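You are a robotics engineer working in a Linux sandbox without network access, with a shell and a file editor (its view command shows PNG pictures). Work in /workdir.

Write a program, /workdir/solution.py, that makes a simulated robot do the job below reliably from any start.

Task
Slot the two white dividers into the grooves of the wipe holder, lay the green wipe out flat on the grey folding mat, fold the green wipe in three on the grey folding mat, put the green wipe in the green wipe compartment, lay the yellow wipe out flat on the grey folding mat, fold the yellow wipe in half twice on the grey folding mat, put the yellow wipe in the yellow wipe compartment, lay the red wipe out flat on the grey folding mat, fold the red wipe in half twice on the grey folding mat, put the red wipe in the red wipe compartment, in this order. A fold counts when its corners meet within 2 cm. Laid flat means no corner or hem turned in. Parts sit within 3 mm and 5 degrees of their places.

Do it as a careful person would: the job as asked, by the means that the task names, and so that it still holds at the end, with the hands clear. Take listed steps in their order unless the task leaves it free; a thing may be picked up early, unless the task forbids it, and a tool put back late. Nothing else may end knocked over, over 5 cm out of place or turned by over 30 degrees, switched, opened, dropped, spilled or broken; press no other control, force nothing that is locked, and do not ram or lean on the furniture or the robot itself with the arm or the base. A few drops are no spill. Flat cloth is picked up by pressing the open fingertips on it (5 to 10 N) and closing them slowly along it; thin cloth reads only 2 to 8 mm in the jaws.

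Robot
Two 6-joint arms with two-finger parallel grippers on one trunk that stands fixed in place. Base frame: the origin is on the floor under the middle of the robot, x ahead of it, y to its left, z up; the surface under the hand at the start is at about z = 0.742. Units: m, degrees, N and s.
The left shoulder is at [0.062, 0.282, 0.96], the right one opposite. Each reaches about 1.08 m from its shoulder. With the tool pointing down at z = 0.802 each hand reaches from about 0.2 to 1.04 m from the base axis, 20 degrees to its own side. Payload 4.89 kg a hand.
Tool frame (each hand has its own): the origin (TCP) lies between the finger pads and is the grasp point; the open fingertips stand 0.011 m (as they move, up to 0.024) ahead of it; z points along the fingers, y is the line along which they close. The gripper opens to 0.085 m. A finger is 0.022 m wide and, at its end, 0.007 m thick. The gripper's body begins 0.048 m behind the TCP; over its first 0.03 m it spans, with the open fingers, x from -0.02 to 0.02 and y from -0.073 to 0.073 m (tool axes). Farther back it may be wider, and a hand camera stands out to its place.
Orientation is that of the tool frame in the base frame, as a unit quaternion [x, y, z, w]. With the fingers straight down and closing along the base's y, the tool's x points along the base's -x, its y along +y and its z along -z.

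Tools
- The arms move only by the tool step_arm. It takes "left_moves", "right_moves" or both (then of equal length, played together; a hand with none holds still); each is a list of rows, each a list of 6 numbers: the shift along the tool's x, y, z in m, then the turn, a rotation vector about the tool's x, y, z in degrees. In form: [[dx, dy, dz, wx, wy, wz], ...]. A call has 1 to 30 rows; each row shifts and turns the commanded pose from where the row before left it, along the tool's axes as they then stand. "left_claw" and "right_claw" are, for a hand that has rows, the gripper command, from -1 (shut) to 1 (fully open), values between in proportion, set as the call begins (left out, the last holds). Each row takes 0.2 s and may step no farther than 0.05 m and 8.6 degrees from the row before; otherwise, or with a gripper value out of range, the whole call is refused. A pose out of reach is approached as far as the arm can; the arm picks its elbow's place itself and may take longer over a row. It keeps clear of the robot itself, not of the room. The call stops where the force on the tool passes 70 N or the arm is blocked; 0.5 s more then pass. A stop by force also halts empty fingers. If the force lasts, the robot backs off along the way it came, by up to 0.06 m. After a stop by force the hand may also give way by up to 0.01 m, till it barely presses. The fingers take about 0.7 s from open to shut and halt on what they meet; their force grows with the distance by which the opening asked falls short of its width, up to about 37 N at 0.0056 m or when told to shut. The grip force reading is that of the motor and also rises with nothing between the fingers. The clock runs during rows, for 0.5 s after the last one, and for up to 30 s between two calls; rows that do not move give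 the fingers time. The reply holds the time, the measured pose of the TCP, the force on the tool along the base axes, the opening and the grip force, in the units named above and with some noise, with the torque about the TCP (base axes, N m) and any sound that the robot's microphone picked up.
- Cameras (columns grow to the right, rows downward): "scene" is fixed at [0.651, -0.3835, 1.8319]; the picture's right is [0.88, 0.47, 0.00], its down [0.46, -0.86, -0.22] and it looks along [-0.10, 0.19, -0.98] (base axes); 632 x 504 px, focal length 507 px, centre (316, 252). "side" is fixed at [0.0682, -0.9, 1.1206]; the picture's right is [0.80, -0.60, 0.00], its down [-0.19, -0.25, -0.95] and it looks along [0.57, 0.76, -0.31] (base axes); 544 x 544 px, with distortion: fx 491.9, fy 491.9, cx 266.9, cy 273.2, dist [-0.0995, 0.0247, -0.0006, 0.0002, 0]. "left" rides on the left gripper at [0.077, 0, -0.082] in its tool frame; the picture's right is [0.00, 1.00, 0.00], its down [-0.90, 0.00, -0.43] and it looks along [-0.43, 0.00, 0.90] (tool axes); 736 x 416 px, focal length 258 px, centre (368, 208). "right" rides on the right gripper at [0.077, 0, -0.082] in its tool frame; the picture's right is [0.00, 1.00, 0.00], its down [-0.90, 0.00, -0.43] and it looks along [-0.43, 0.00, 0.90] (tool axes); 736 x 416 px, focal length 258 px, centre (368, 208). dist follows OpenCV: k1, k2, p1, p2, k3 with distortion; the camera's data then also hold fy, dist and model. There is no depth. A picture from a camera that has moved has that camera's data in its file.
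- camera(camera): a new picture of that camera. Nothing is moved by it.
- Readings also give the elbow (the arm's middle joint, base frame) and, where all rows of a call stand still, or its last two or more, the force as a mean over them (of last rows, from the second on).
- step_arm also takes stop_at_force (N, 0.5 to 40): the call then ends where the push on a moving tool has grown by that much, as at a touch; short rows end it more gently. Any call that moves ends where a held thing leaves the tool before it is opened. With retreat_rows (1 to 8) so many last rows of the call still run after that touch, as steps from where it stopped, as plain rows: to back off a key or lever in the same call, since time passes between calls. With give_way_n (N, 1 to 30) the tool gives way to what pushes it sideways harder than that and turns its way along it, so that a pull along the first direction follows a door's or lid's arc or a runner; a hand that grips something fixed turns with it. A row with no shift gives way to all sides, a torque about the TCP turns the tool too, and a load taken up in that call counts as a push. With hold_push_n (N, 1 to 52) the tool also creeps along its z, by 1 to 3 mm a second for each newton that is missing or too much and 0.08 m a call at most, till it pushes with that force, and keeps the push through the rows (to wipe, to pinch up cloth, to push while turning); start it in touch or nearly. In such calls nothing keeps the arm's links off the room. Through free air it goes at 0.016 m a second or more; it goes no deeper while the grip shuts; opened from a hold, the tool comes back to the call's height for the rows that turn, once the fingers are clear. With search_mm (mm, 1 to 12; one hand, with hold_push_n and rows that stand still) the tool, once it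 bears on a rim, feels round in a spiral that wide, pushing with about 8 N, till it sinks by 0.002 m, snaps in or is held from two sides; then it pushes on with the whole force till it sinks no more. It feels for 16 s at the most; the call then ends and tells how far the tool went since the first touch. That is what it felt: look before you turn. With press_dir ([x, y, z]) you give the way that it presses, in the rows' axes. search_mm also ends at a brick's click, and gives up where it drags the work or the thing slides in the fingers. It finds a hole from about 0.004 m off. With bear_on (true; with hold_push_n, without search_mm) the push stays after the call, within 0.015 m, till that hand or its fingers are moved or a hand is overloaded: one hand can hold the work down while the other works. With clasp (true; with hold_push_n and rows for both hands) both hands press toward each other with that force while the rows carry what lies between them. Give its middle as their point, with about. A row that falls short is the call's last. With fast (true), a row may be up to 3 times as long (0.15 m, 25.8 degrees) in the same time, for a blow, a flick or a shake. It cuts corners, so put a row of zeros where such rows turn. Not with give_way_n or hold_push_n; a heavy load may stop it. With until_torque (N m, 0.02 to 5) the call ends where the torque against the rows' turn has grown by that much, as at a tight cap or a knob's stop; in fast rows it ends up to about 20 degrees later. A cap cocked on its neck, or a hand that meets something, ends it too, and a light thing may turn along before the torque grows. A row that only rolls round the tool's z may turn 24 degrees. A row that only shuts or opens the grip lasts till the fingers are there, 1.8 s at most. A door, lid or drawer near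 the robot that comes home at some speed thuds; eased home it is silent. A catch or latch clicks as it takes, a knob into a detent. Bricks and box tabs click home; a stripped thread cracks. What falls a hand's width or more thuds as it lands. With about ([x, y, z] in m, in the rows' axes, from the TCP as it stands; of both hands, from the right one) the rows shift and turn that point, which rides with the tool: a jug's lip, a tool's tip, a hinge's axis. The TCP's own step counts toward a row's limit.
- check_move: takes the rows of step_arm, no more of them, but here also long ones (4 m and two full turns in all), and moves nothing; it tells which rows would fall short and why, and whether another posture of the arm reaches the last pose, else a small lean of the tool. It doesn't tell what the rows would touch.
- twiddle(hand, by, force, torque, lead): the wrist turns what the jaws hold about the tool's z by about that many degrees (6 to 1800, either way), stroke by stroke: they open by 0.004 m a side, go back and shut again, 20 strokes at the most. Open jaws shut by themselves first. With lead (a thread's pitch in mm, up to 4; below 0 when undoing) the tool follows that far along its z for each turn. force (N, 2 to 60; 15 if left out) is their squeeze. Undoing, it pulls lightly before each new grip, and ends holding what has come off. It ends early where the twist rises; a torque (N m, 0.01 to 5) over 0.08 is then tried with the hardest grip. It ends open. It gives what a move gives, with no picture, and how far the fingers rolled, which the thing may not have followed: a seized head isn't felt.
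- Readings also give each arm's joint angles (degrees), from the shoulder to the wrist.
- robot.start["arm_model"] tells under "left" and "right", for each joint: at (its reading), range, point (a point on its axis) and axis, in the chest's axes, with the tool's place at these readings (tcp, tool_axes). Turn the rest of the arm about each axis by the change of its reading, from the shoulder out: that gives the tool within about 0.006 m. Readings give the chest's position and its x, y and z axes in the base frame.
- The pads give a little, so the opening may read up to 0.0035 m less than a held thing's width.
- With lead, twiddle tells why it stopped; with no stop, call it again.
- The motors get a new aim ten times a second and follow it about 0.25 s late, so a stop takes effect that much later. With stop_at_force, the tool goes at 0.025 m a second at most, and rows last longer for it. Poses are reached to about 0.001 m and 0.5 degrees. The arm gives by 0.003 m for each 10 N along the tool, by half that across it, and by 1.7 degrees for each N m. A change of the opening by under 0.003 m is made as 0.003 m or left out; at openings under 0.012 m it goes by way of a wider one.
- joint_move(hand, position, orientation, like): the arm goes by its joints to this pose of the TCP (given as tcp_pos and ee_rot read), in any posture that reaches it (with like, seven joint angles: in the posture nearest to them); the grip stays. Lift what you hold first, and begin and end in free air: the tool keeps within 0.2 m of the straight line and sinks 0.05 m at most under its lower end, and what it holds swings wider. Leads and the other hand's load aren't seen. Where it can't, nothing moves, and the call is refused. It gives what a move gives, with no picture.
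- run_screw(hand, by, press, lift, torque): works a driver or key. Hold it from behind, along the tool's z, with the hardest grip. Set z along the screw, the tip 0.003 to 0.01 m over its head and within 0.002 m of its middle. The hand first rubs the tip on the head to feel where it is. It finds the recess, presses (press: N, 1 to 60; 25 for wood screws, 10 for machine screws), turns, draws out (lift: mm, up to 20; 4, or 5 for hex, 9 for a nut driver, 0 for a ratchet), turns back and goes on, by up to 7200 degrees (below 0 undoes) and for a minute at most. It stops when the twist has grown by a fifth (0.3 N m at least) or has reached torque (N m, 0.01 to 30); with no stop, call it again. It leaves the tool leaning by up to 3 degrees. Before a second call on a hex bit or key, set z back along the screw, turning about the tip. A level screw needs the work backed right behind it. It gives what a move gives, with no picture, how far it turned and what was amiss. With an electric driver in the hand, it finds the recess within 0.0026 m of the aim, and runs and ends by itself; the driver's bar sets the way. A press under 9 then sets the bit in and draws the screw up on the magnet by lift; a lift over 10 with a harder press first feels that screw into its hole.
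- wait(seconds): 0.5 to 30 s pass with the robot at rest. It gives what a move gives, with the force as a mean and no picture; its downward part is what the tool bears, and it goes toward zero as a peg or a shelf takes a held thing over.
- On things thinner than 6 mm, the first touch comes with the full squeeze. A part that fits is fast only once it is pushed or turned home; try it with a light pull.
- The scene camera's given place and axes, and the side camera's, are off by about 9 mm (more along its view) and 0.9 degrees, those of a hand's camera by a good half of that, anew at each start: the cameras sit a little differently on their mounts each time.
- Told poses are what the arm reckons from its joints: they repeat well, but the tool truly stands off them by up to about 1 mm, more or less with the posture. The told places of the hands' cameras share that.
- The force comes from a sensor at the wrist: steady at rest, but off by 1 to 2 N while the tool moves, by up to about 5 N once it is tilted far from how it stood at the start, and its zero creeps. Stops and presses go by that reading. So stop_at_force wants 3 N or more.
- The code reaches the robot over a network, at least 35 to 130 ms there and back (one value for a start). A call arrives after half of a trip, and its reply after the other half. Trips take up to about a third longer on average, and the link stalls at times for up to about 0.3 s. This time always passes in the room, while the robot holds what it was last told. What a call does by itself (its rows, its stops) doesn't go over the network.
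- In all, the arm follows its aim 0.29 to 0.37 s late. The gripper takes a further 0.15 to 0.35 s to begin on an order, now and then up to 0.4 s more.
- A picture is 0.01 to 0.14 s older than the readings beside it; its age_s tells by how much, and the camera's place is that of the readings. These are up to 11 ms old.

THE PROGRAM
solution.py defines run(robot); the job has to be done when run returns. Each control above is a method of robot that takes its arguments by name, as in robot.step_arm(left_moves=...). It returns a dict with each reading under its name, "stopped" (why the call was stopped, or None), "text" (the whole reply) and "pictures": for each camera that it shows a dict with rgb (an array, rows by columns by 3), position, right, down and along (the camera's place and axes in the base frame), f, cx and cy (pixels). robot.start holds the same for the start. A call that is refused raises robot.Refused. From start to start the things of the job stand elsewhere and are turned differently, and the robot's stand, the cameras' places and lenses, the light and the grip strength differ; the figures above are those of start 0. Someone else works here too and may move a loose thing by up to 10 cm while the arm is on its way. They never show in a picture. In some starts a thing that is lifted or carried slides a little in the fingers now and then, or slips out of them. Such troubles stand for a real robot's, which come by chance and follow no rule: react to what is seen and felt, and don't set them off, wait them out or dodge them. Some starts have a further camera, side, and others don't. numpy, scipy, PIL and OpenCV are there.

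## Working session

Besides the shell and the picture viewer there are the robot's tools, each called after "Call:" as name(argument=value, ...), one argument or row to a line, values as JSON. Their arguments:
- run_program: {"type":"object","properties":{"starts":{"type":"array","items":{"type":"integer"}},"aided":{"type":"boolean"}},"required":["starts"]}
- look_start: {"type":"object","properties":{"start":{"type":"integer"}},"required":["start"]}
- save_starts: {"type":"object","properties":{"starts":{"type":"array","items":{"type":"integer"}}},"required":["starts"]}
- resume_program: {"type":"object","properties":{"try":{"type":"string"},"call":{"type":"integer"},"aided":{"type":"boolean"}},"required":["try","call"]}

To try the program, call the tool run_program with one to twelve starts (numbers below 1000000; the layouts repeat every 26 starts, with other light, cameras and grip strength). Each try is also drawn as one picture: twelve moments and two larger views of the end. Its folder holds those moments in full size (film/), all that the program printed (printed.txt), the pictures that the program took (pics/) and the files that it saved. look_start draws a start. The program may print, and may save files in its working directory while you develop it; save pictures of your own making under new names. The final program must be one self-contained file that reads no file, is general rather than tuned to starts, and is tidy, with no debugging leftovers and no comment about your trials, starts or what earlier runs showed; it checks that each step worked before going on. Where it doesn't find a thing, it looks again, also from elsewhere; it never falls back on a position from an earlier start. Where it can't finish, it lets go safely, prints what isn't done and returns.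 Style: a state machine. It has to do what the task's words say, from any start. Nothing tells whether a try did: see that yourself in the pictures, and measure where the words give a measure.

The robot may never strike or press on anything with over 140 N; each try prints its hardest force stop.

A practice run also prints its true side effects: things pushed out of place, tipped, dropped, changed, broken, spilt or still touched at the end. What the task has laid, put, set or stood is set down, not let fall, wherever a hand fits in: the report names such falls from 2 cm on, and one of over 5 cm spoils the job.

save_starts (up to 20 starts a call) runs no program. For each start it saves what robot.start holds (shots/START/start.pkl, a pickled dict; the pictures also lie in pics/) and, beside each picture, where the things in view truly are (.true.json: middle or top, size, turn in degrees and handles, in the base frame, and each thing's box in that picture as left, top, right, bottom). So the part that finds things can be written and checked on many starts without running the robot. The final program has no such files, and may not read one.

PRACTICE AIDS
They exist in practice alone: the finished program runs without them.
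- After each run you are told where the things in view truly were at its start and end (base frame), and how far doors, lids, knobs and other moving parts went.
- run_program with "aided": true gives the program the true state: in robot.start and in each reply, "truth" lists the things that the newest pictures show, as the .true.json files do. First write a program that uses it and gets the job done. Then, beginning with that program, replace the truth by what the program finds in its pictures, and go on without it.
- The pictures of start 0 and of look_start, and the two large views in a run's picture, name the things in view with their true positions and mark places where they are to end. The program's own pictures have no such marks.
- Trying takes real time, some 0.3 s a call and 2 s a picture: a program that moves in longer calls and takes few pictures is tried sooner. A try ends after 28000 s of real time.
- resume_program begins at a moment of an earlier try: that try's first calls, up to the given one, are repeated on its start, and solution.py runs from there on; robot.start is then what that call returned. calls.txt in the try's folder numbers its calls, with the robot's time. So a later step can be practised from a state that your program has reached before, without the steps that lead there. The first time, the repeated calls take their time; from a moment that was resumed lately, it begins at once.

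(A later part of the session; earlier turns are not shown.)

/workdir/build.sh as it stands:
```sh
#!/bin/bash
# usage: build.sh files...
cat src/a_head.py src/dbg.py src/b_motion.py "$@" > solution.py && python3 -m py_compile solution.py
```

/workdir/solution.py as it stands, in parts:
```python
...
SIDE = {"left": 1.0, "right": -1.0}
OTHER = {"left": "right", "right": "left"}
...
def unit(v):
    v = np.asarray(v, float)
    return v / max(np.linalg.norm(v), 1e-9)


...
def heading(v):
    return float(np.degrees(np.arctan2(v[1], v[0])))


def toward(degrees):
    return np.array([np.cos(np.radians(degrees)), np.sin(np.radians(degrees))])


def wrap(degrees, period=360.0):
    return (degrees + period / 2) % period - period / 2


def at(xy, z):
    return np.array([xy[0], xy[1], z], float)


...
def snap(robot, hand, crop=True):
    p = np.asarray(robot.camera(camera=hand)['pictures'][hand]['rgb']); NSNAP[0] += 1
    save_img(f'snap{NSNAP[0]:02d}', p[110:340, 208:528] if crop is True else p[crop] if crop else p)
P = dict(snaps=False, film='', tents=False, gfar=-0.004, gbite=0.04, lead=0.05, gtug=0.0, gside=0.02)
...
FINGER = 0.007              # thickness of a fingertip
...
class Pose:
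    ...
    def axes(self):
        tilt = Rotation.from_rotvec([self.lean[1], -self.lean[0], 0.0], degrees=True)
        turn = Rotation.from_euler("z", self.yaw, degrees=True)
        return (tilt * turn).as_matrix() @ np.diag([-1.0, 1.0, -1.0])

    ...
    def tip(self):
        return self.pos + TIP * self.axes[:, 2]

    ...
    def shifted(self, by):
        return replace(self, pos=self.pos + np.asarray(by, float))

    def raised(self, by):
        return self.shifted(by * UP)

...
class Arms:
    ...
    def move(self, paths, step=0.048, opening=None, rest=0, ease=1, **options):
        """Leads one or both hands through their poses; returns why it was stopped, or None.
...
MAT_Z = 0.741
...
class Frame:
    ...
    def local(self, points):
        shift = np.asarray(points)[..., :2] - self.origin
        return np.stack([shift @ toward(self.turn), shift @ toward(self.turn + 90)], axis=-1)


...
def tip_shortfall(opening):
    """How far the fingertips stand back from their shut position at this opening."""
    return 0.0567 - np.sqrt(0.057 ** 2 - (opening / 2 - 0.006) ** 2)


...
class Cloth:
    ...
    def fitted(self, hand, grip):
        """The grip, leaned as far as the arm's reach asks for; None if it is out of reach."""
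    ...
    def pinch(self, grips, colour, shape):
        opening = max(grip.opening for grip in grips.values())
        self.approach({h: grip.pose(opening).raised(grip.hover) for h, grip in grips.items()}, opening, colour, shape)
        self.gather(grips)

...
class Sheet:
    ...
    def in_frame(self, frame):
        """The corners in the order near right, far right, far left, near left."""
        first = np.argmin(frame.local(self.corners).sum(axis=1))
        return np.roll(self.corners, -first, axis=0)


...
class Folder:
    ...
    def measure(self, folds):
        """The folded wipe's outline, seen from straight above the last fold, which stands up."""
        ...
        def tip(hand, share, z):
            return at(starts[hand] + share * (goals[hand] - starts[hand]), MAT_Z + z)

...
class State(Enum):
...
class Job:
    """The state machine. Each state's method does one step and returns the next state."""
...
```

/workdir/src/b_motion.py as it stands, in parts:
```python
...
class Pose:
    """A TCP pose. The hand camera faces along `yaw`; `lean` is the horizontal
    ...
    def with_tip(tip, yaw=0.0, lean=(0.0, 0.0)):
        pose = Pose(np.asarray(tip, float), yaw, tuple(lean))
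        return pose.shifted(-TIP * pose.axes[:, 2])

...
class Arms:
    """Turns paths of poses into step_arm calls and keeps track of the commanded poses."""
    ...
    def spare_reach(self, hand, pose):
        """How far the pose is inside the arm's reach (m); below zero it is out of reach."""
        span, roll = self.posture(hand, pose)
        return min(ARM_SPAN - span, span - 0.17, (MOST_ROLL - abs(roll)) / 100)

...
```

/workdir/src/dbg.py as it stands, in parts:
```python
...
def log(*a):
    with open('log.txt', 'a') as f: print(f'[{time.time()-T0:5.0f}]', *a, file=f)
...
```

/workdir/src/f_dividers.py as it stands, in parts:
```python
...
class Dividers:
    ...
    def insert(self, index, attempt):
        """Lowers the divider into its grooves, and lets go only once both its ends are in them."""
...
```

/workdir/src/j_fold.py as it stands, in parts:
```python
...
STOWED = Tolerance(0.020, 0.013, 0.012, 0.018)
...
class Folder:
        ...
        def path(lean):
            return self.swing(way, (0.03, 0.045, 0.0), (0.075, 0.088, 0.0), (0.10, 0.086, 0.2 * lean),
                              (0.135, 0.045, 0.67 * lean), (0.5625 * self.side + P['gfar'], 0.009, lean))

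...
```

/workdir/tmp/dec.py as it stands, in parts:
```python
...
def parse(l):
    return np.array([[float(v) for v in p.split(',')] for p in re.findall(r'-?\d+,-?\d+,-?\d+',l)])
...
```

```bash
cd /workdir; python3 - <<'E'
import glob,re
for f in sorted(glob.glob('runs/1[12][0-9]_start*/log.txt')):
    L=open(f).read().split('\n')
    for i,l in enumerate(L):
        if "PINCH [('r', 3" in l:
            st=[x.split('STAGE')[1] for x in L[max(0,i-14):i] if 'STAGE' in x]
            up=[x.split('TRUE')[1] for x in L[i:i+12] if 'TRUE pinched up' in x]
            fin=[x.split('TRUE')[1] for x in L[i:i+40] if 'TRUE STOWED' in x]
            print(f[5:-8], l.split('PINCH')[1], '|'.join(s.replace(' r ','') for s in st)); print('      ',up[:1],fin[:1])
E
```

```text
125_start22  [('r', 3, 0, 0.0044)] o43 F14 T-0.11|o36 F14 T0.13|o29 F15 T0.09|o20 F16 T0.16|o12 F13 T0.03
       [' pinched up g 0.29 101,-117,50 67,-98,82 35,126,14 116,135,9 max2d 39 3d 50'] [' STOWED g 0.33 149,-496,4 93,-499,28 35,-241,12 115,-223,9 ']
125_start25  [('r', 3, 0, 0.01)] o44 F18 T-0.04|o36 F16 T0.13|o29 F16 T0.15|o20 F16 T0.05|o12 F15 T-0.08
       [' pinched up g 0.34 24,142,13 112,156,13 111,-120,10 39,-107,73 '] [' STOWED g 0.42 78,-237,5 53,-205,57 155,-295,4 68,-497,4 max2d 41 3d 66']
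125_start9  [('r', 3, 0, 0.0032)] o44 F18 T0.11|o36 F16 T0.31|o28 F15 T0.36|o20 F15 T0.23|o13 F15 T0.12
       [' pinched up g 0.32 110,141,1 30,113,8 98,-125,66 154,-123,5 '] [' STOWED g 0.35 140,-200,12 71,-230,18 83,-498,9 169,-428,15 ']
126_start0  [('r', 3, 0, 0.0104)] o51 F17 T0.13|o52 F16 T0.23|o43 F14 T-0.13|o32 F17 T-0.06|o21 F16 T-0.27|o13 F15 T-0.01
       [' pinched up g 0.34 39,-121,80 30,116,16 121,147,11 112,-130,12 '] [' STOWED g 0.39 67,-466,13 105,-245,18 93,-133,1 29,-221,6 ']
126_start10  [('r', 3, 0, 0.0049)] o47 F17 T-0.14|o36 F14 T-0.36|o27 F15 T-0.41|o21 F17 T-0.26|o13 F17 T-0.13
       [' pinched up g 0.27 115,131,8 39,123,10 51,-117,101 46,-109,1 max2d 9 3d 100'] [' STOWED g 0.34 158,-224,8 79,-237,12 84,-500,23 81,-399,4 ']
126_start19  [('r', 3, 0, 0.006)] o47 F19 T0.11|o38 F16 T-0.02|o30 F14 T-0.17|o20 F15 T-0.20|o14 F16 T-0.20
       [' pinched up g 0.24 56,-128,104 42,-135,7 107,122,3 27,112,6 max2d 16 3d 98'] [' STOWED g 0.33 84,-506,25 139,-453,4 149,-230,7 74,-240,8 ']
126_start2  [('r', 3, 0, 0.0108)] o38 F19 T0.24|o30 F16 T0.13|o21 F15 T-0.05|o13 F16 T0.00
       [' pinched up g 0.25 43,-130,10 109,129,9 32,126,17 58,-119,102 max2d 19 3d 94'] [' STOWED g 0.36 154,-506,8 153,-230,10 76,-237,16 68,-504,21 ']
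126_start22  [('r', 3, 0, 0.0061)] o47 F18 T0.14|o39 F16 T0.10|o32 F15 T0.08|o23 F16 T0.23|o14 F15 T0.12
       [' pinched up g 0.27 109,150,10 78,-123,12 58,-114,111 5,121,8 max2d 22 3d 101'] [' STOWED g 0.35 160,-216,16 169,-459,17 72,-498,17 58,-237,11 ']
126_start25  [('r', 3, 0, 0.0048)] o47 F16 T-0.05|o38 F15 T-0.33|o29 F15 T-0.27|o20 F17 T-0.27|o12 F14 T-0.13
       [' pinched up g 0.28 96,-136,27 56,-116,106 14,133,12 112,137,3 max2d 45 3d 91'] [' STOWED g 0.37 166,-499,14 82,-505,25 44,-243,5 149,-227,7 ']
126_start3  [('r', 3, 0, 0.0067)] o39 F18 T0.23|o31 F15 T0.04|o22 F15 T0.00|o13 F15 T-0.09
       [' pinched up g 0.25 15,120,8 50,-125,97 51,-135,1 99,127,1 max2d 10 3d 97'] [' STOWED g 0.33 63,-241,9 83,-506,21 57,-469,5 143,-233,4 ']
126_start5  [('r', 3, 0, 0.0063)] o46 F18 T0.03|o38 F15 T-0.12|o30 F15 T-0.13|o20 F15 T-0.22|o13 F15 T-0.12
       [' pinched up g 0.26 101,129,2 9,115,8 63,-119,99 39,-123,6 max2d 24 3d 96'] [' STOWED g 0.31 161,-233,6 80,-240,12 89,-501,33 93,-407,4 ']
126_start7  [('r', 3, 0, 0.0066)] o47 F16 T0.13|o38 F15 T0.09|o30 F14 T0.05|o21 F15 T-0.12|o14 F16 T-0.12
       [' pinched up g 0.3 -13,111,1 98,140,14 85,-129,2 21,-100,87 '] [' STOWED g 0.34 37,-252,6 144,-223,16 45,-379,8 68,-487,17 ']
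126_start8  [('r', 3, 0, 0.0036)] o52 F15 T0.26|o52 F16 T0.34|o42 F17 T0.49|o34 F15 T0.43|o23 F14 T0.26|o14 F14 T0.24
       [' pinched up g 0.25 118,128,1 78,-136,19 96,-121,107 42,114,17 max2d 23 3d 91'] [' STOWED g 0.35 131,-220,5 163,-496,15 93,-505,29 59,-242,16 ']
```

```bash
cd /workdir; python3 - <<'E'
import glob,re,os
fs=glob.glob('runs/*_start*/log.txt')
fs.sort(key=lambda f:(int(f.split('/')[1].split('_')[0]),f))
for f in fs:
    if int(f.split('/')[1].split('_')[0])>=125: continue
    L=open(f).read().split('\n')
    for i,l in enumerate(L):
        if "PINCH" in l and re.search(r"\('r', 3,",l):
            st=[x.split('STAGE')[1] for x in L[max(0,i-14):i] if 'STAGE' in x]
            up=[x.split('TRUE')[1] for x in L[i:i+12] if 'TRUE pinched up' in x]
            fin=[x.split('TRUE')[1] for x in L[i:i+40] if 'TRUE STOWED' in x]
            print(f[5:-8], l.split('PINCH')[1], '|'.join(s.replace(' r ','') for s in st)); print('      ',up[:1],fin[:1])
E
ls runs/125_start25 | head -50; ls runs/125_start25/pics | head
```

```text
020_start14  [('l', 3, 1, 0.0073), ('r', 3, 1, 0.0032)] 
       [] []
020_start14  [('l', 3, 1, 0.0073), ('r', 3, 1, 0.0032)] 
       [] []
020_start14  [('l', 3, 1, 0.0065), ('r', 3, 1, 0.0032)] 
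       [] []
020_start14  [('l', 3, 1, 0.0067), ('r', 3, 1, 0.0027)] 
       [] [' STOWED g 0.35 120,-487,9 80,-491,14 88,-245,6 137,-241,46 max2d 40 3d 41']
020_start14  [('l', 3, 1, 0.0059), ('r', 3, 1, 0.0043)] 
       [] [' STOWED g 0.35 120,-487,9 80,-491,14 88,-245,6 137,-241,46 max2d 40 3d 41']
020_start22  [('l', 3, 2, 0.0036), ('r', 3, 2, 0.0044)] 
       [] [' STOWED g 0.31 79,-505,5 74,-233,9 146,-233,12 117,-492,24 max2d 40 3d 44']
020_start22  [('l', 3, 2, 0.0061), ('r', 3, 2, 0.0053)] 
       [] [' STOWED g 0.31 79,-505,5 74,-233,9 146,-233,12 117,-492,24 max2d 40 3d 44']
020_start3  [('l', 3, 0, 0.0048), ('r', 3, 0, 0.0045)] 
       [] [' STOWED g 0.37 137,-230,19 145,-492,7 94,-508,8 85,-252,10 ']
020_start8  [('l', 3, 1, 0.004), ('r', 3, 1, 0.0036)] 
       [] []
020_start8  [('l', 3, 1, 0.0032), ('r', 3, 1, 0.004)] 
       [] []
020_start8  [('l', 3, 1, 0.0032), ('r', 3, 1, 0.0036)] 
       [] []
020_start8  [('l', 3, 2, 0.0088), ('r', 3, 2, 0.0032)] 
       [] []
020_start8  [('l', 3, 1, 0.0032), ('r', 3, 1, 0.0032)] 
       [] []
020_start8  [('l', 3, 1, 0.004), ('r', 3, 1, 0.0036)] 
       [] []
020_start9  [('l', 3, 1, 0.004), ('r', 3, 1, 0.0096)] 
       [] [' STOWED g 0.27 137,-500,32 119,-232,31 109,-228,5 89,-500,6 max2d 11 3d 28']
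025_start9  [('l', 3, 0, 0.0036), ('r', 3, 0, 0.004)] 
       [] [' STOWED g 0.35 154,-516,26 126,-256,25 71,-267,6 68,-523,15 ']
054_start10  [('l', 3, 4, 0.0099), ('r', 3, 4, 0.0035)] 
       [] [' STOWED g 0.31 68,-249,16 139,-238,27 135,-505,7 80,-512,14 ']
054_start11  [('l', 3, 3, 0.0084), ('r', 3, 3, 0.0103)] 
       [] [' STOWED g 0.33 144,-496,4 133,-229,28 73,-232,23 70,-502,6 ']
054_start13  [('l', 3, 5, 0.004), ('r', 3, 5, 0.004)] 
       [] [' STOWED g 0.31 143,-506,28 85,-504,25 84,-236,10 151,-236,20 ']
066_start14  [('l', 3, 0, 0.0043), ('r', 3, 0, 0.0035)] 
       [] [' STOWED g 0.35 140,-506,4 80,-496,26 65,-232,26 150,-234,4 ']
066_start18  [('l', 3, 0, 0.0108), ('r', 3, 0, 0.0048)] 
       [] [' STOWED g 0.39 114,-234,4 102,-512,10 88,-506,16 66,-254,13 max2d 15 3d 16']
066_start20  [('l', 3, 0, 0.0079), ('r', 3, 0, 0.0063)] 
       [] [' STOWED g 0.35 56,-515,4 93,-478,4 153,-238,5 59,-256,9 ']
066_start21  [('l', 3, 7, 0.006), ('r', 3, 7, 0.0043)] 
       [] [' STOWED g 0.3 71,-233,12 145,-244,15 149,-497,16 63,-495,4 ']
071_start113  [('l', 3, 7, 0.0057), ('r', 3, 7, 0.0109)] 
       [] [' STOWED g 0.27 113,-234,4 59,-241,7 60,-499,4 105,-479,4 ']
071_start116  [('l', 3, 5, 0.0088), ('r', 3, 5, 0.0059)] 
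       [] [' STOWED g 0.27 132,-230,12 128,-499,11 49,-489,5 67,-227,8 ']
071_start118  [('l', 3, 5, 0.0032), ('r', 3, 5, 0.0028)] 
       [] [' STOWED g 0.3 84,-228,4 121,-242,4 161,-380,11 66,-473,10 max2d 40 3d 40']
071_start121  [('l', 3, 8, 0.0053), ('r', 3, 8, 0.0043)] 
       [] [' STOWED g 0.26 121,-506,10 127,-237,4 79,-245,22 51,-486,6 ']
071_start123  [('l', 3, 6, 0.0047), ('r', 3, 6, 0.0096)] 
       [] [' STOWED g 0.28 66,-233,4 69,-498,5 65,-465,6 164,-252,5 max2d 33 3d 33']
071_start125  [('l', 3, 5, 0.0048), ('r', 3, 5, 0.0103)] 
       [] [' STOWED g 0.27 60,-233,4 80,-501,11 106,-493,4 155,-249,10 max2d 27 3d 28']
078_start10  [('r', 3, 0, 0.0064)] 
       [] [' STOWED g 0.36 147,-227,6 65,-237,18 76,-502,25 150,-504,14 ']
078_start19  [('r', 3, 0, 0.0088)] 
       [] [' STOWED g 0.39 59,-232,17 80,-487,4 141,-407,44 79,-200,36 max2d 38 3d 42']
092_start10  [('r', 3, 0, 0.0075)] o44 F19 T0.21|o34 F18 T0.26|o25 F15 T0.41|o20 F14 T0.34|o11 F17 T0.27
       [' pinched up g 0.32 34,132,8 116,136,2 118,-113,57 37,-102,90 '] [' STOWED g 0.37 77,-231,12 159,-227,5 151,-504,6 66,-500,14 ']
092_start19  [('r', 3, 0, 0.0072)] o44 F19 T-0.02|o36 F17 T0.10|o28 F15 T0.25|o20 F14 T0.22|o14 F17 T0.14
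       [' pinched up g 0.32 109,-120,58 125,138,10 44,136,5 55,-97,88 '] [' STOWED g 0.36 154,-497,10 144,-226,10 62,-232,8 74,-501,21 ']
calls.txt
film
film.png
log.txt
look001_scene.pkl
look002_left.pkl
look003_right.pkl
look004_left.pkl
look005_right.pkl
look006_left.pkl
look007_right.pkl
look008_left.pkl
look009_left.pkl
look010_left.pkl
look011_left.pkl
look012_left.pkl
look013_left.pkl
look014_left.pkl
look015_left.pkl
look016_left.pkl
look017_right.pkl
look018_right.pkl
look019_right.pkl
look020_left.pkl
look021_right.pkl
look022_right.pkl
look023_left.pkl
look024_left.pkl
look025_left.pkl
look026_left.pkl
look027_left.pkl
look028_left.pkl
look029_left.pkl
pics
printed.txt
solution.py
000_left.json
000_left.png
000_right.json
000_right.png
000_scene.json
000_scene.png
000_side.json
000_side.png
002_scene.json
002_scene.png
```

```bash
cd /workdir; cat dev/load.py; sed -n 1,60p src/d_survey.py; sed -n 1,30p src/f_dividers.py; python3 - <<'E'
import sys,pickle,glob,re
sys.path.insert(0,'/workdir/dev')
from load import *
import types
s=pickle.load(open(sorted(glob.glob('shots/*/start.pkl'))[0],'rb'))
A=Arms(types.SimpleNamespace(start=s))
print(A.shoulder)
for m in [(.54,-.01),(.54,-.10),(.64,-.01),(.64,-.06),(.64,.04),(.59,-.10),(.69,-.10),(.64,-.10)]:
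    out=[]
    for (x,y,z) in [(-0.035,0.12,0.755),(0.06,0.12,0.85)]:
        row=[]
        for lean in (0,15,30,45,60):
            p=Pose.with_tip((m[0]+0.106+x,m[1]-0.368+y,z),-90,(0,-lean))
            row.append(round(1000*A.spare_reach('left',p)))
        out.append(row)
    print(m,out)
E
```

```text
import sys,pickle,glob,json,os
sys.path.insert(0,'/workdir/dev')
from mont import montage
for f in ['a_head','dbg']+[os.path.basename(p)[:-3] for p in sorted(glob.glob('/workdir/src/[b-z]_*.py'))]:
    exec(compile(open(f'/workdir/src/{f}.py').read(),f,'exec'))
def log(*a): print(*a)
def start_truth(i):
    T={}
    for c in ('scene','left','right'):
        for t in json.load(open(f'/workdir/shots/{i}/pics/000_{c}.true.json'))['things']: T.setdefault(t['name'],t)
    return T

# ---------------------------------------------------------------- the holder and the mat

# The holder's frame has its origin where the line of the grooves crosses the middle wall.
FLOOR_Z = 0.7445
RIM_Z = 0.780
LABELS = {"red": (-0.091, -0.086), "yellow": (-0.091, 0.086), "green": (0.071, 0.0)}
LABEL_HALF = (0.030, 0.055)
COMPARTMENT_HALF = {"red": (0.084, 0.084), "yellow": (0.084, 0.084), "green": (0.064, 0.170)}
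HOLDER_MIDDLE = (-0.020, 0.0)
HOLDER_HALF = (0.159, 0.174)
MAT_HALF = (0.170, 0.185)
MAT_TINT = (0.975, 0.995, 1.03)
HUES = {"red": (-25.0, 17.0), "yellow": (38.0, 70.0), "green": (80.0, 175.0), "wood": (19.0, 38.0)}
CAMERA_DOUBT = {"scene": [0.007] * 3 + [0.012] * 3 + [0.01], "hand": [0.003] * 3 + [0.006] * 3 + [0.008]}


def hue_and_saturation(rgb):
    hsv = cv2.cvtColor(np.asarray(rgb, np.float32), cv2.COLOR_RGB2HSV)
    return wrap(hsv[..., 0]), hsv[..., 1]


def colour_mask(rgb, colour, least_saturation=0.24):
    hue, saturation = hue_and_saturation(rgb)
    low, high = HUES[colour]
    return (hue > low) & (hue < high) & (saturation > least_saturation) & (rgb.max(axis=-1) > 12)


def disc(radius):
    return cv2.getStructuringElement(cv2.MORPH_ELLIPSE, (2 * int(radius) + 1,) * 2)


def opened(mask, radius):
    return cv2.morphologyEx(mask.astype(np.uint8), cv2.MORPH_OPEN, disc(radius)) > 0


def closed(mask, radius):
    return cv2.morphologyEx(mask.astype(np.uint8), cv2.MORPH_CLOSE, disc(radius)) > 0


def grown(mask, radius):
    return cv2.dilate(mask.astype(np.uint8), disc(radius)) > 0


def outlines(mask):
    found, _ = cv2.findContours(mask.astype(np.uint8), cv2.RETR_EXTERNAL, cv2.CHAIN_APPROX_NONE)
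    return sorted((c[:, 0].astype(np.float32) for c in found), key=cv2.contourArea, reverse=True)


def filled(outline, shape):
    return cv2.fillPoly(np.zeros(shape, np.uint8), [np.round(outline).astype(np.int32)], 1) > 0


def whole_table(view, z=MAT_Z, cell=0.002):
    return TopView(view, (0.7, 0.0), 0.8, z, cell)


def find_holder(view):
    """The holder, from at least two of its coloured labels on their white sheets; or None."""
    top = whole_table(view, FLOOR_Z)

# ---------------------------------------------------------------- dividers

DIVIDER_LENGTH, DIVIDER_THICKNESS, DIVIDER_HEIGHT = 0.164, 0.004, 0.056
RACKED_TOP = 0.808
SEATED_TOP = 0.800
GRIP_DEPTH = 0.028          # fingertips below the divider's top edge
SLOTS = (0.086, -0.086)     # their middles along the line of the grooves
AIMS = ((0.0, 0.0), (0.0, 0.0), (0.002, 0.0), (-0.002, 0.0), (0.0, 0.0015), (0.0, -0.0015))     # off a slot, attempt by attempt


def whiteness(rgb):
    """High on white, low on wood, on black and on coloured things."""
    return 2 * rgb.min(axis=-1) - rgb.max(axis=-1)


def find_dividers(view, holder):
    """Frames (x along the length) of the top edges of the dividers that stand outside the holder."""
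    top = whole_table(view, RACKED_TOP, 0.0015)
    ground = view.on_plane(view.project(top.grid), MAT_Z)
    wood = colour_mask(top.rgb, "wood", 0.3) & top.seen
    if not wood.any():
        return []
    on_table = filled(cv2.convexHull(np.argwhere(opened(wood, 3))[:, ::-1])[:, 0], wood.shape)
    tray = Frame(holder.place(HOLDER_MIDDLE), holder.turn)
    rim = view.on_plane(view.project(top.grid), RIM_Z)
    hidden = [np.all(np.abs(tray.local(p)) < np.add(HOLDER_HALF, 0.003), axis=-1) for p in (ground, rim)]
    level = 0.62 * np.median(top.rgb.max(axis=2)[wood])
    white = (whiteness(top.rgb) > level) & top.seen & on_table & ~hidden[0] & ~hidden[1]
    frames = []
{'left': array([0.0598, 0.4198, 0.96  ]), 'right': array([ 0.0598, -0.4202,  0.96  ])}
(0.54, -0.01) [[46, 99, 144, 173, 178], [-29, 22, 68, 102, 117]]
(0.54, -0.1) [[-26, 30, 76, 106, 111], [-96, -42, 6, 41, 56]]
(0.64, -0.01) [[-21, 29, 69, 97, 102], [-101, -53, -11, 21, 35]]
(0.64, -0.06) [[-58, -7, 36, 63, 69], [-135, -85, -42, -9, 5]]
(0.64, 0.04) [[15, 62, 102, 128, 134], [-68, -22, 18, 49, 64]]
(0.59, -0.1) [[-56, -2, 42, 72, 77], [-129, -76, -30, 4, 18]]
(0.69, -0.1) [[-121, -71, -29, -1, 4], [-198, -149, -106, -74, -60]]
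(0.64, -0.1) [[-88, -36, 7, 36, 41], [-163, -112, -68, -34, -20]]
```

```bash
cd /workdir; cp -r src old/src_v14; cat > dev/e41.py <<'E'

@dataclass(frozen=True)
class XGrip(Grip):
    rise: float = 0.002
    force: float = 15.0
    @property
    def push(self): return self.force
    def pose(self, opening):
        gap = max(opening, 0.006)
        slope = self.rise / (gap + FINGER)
        height = self.ground + slope * (gap / 2 + FINGER) + 0.011 * abs(np.sin(np.radians(self.lean)))
        lean = np.degrees(np.arcsin(slope)) * self.inward + self.lean * toward(self.yaw)
        pose = Pose.with_tip(at(self.edge + (self.bite - gap / 2) * self.inward, height), self.yaw, lean)
        return pose.shifted(tip_shortfall(opening) * pose.axes[:, 2])
def trial(self, sheet, hand, n):
    arms, mat = self.arms, self.cell.mat
    near_right, far_right, far_left, near_left = sheet.in_frame(mat)
    ends = {'right': (near_right + far_right) / 2, 'left': (near_left + far_left) / 2}
    inward = unit(ends[OTHER[hand]] - ends[hand])
    grip = XGrip(ends[hand], inward, mat.turn + wrap(heading(inward) - 90 - mat.turn, 180), 3, bite=P['gbite'], rise=P['rise'])
    P['film'] = hand[0] if n < 2 else ''
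    try:
        self.cloth.pinch({hand: self.cloth.fitted(hand, grip) or grip}, self.colour, sheet.shape)
    except StepFailed as f:
        log('RESULT', n, hand, 'failed', f); return
    o = arms.opening(hand); here = arms.aim[hand]
    if n < 2: snap(self.cell.robot, hand)
    arms.move({hand: here.shifted(at(0.01 * inward, 0.06))}, step=0.025, ease=2)
    snap(self.cell.robot, hand, (slice(60, 416), slice(120, 616)))
    for t in arms.reading.get('truth') or []:
        if t['name'] == 'green wipe':
            c = np.array(t['own_corners']); l = np.c_[mat.local(c[:, :2]), c[:, 2] - MAT_Z] * 1000
            l = l[np.argsort(-SIDE[hand] * l[:, 1])[:2]]; l = l[np.argsort(l[:, 0])]
            log('RESULT', n, hand, 'o %.1f -> %.1f' % (1000 * o, 1000 * arms.opening(hand)), 'top', l[0].round(), 'bottom', l[1].round())
    down = Pose.with_tip(at(here.tip[:2], MAT_Z + 0.006), here.yaw)
    arms.move({hand: down}, step=0.025, ease=2)
    opening = 0.04
    arms.grip([hand], opening)
    low = Pose.with_tip(at(here.tip[:2], MAT_Z + 0.0065 - tip_shortfall(opening)), here.yaw)
    out = low.shifted(at(-(P['gbite'] + 0.022) * inward, 0.0))
    arms.move({hand: [low, out, out.raised(0.06)]}, step=0.014)
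def stow_x(self):
    f = self.folder
    for n, hand in enumerate(('right', 'left', 'right', 'left')):
        trial(f, self.sheet, hand, n)
        if n == 3 or self.cell.arms.reading['t'] > 215: break
        self.sheet = f.measure(1)
    return State.DONE
Job.stow = stow_x
E
cat > dev/plan.py <<'E'
V = [dict(gbite=0.037, rise=0.004), dict(gbite=0.055, rise=0.0035), dict(gbite=0.072, rise=0.0035)]
PLAN = {k: (['green'], dict(until=140, lenient=True, gfar=0.0, **V[i % 3])) for i, k in enumerate((25, 22, 8, 2, 10, 19, 0, 3, 5, 7, 18, 24))}
E
./build.sh src/[c-k]_*.py dev/plan.py dev/one.py dev/e41.py; python3 -c "import ast;ast.parse(open('solution.py').read())"
```

```text
(no output)
```

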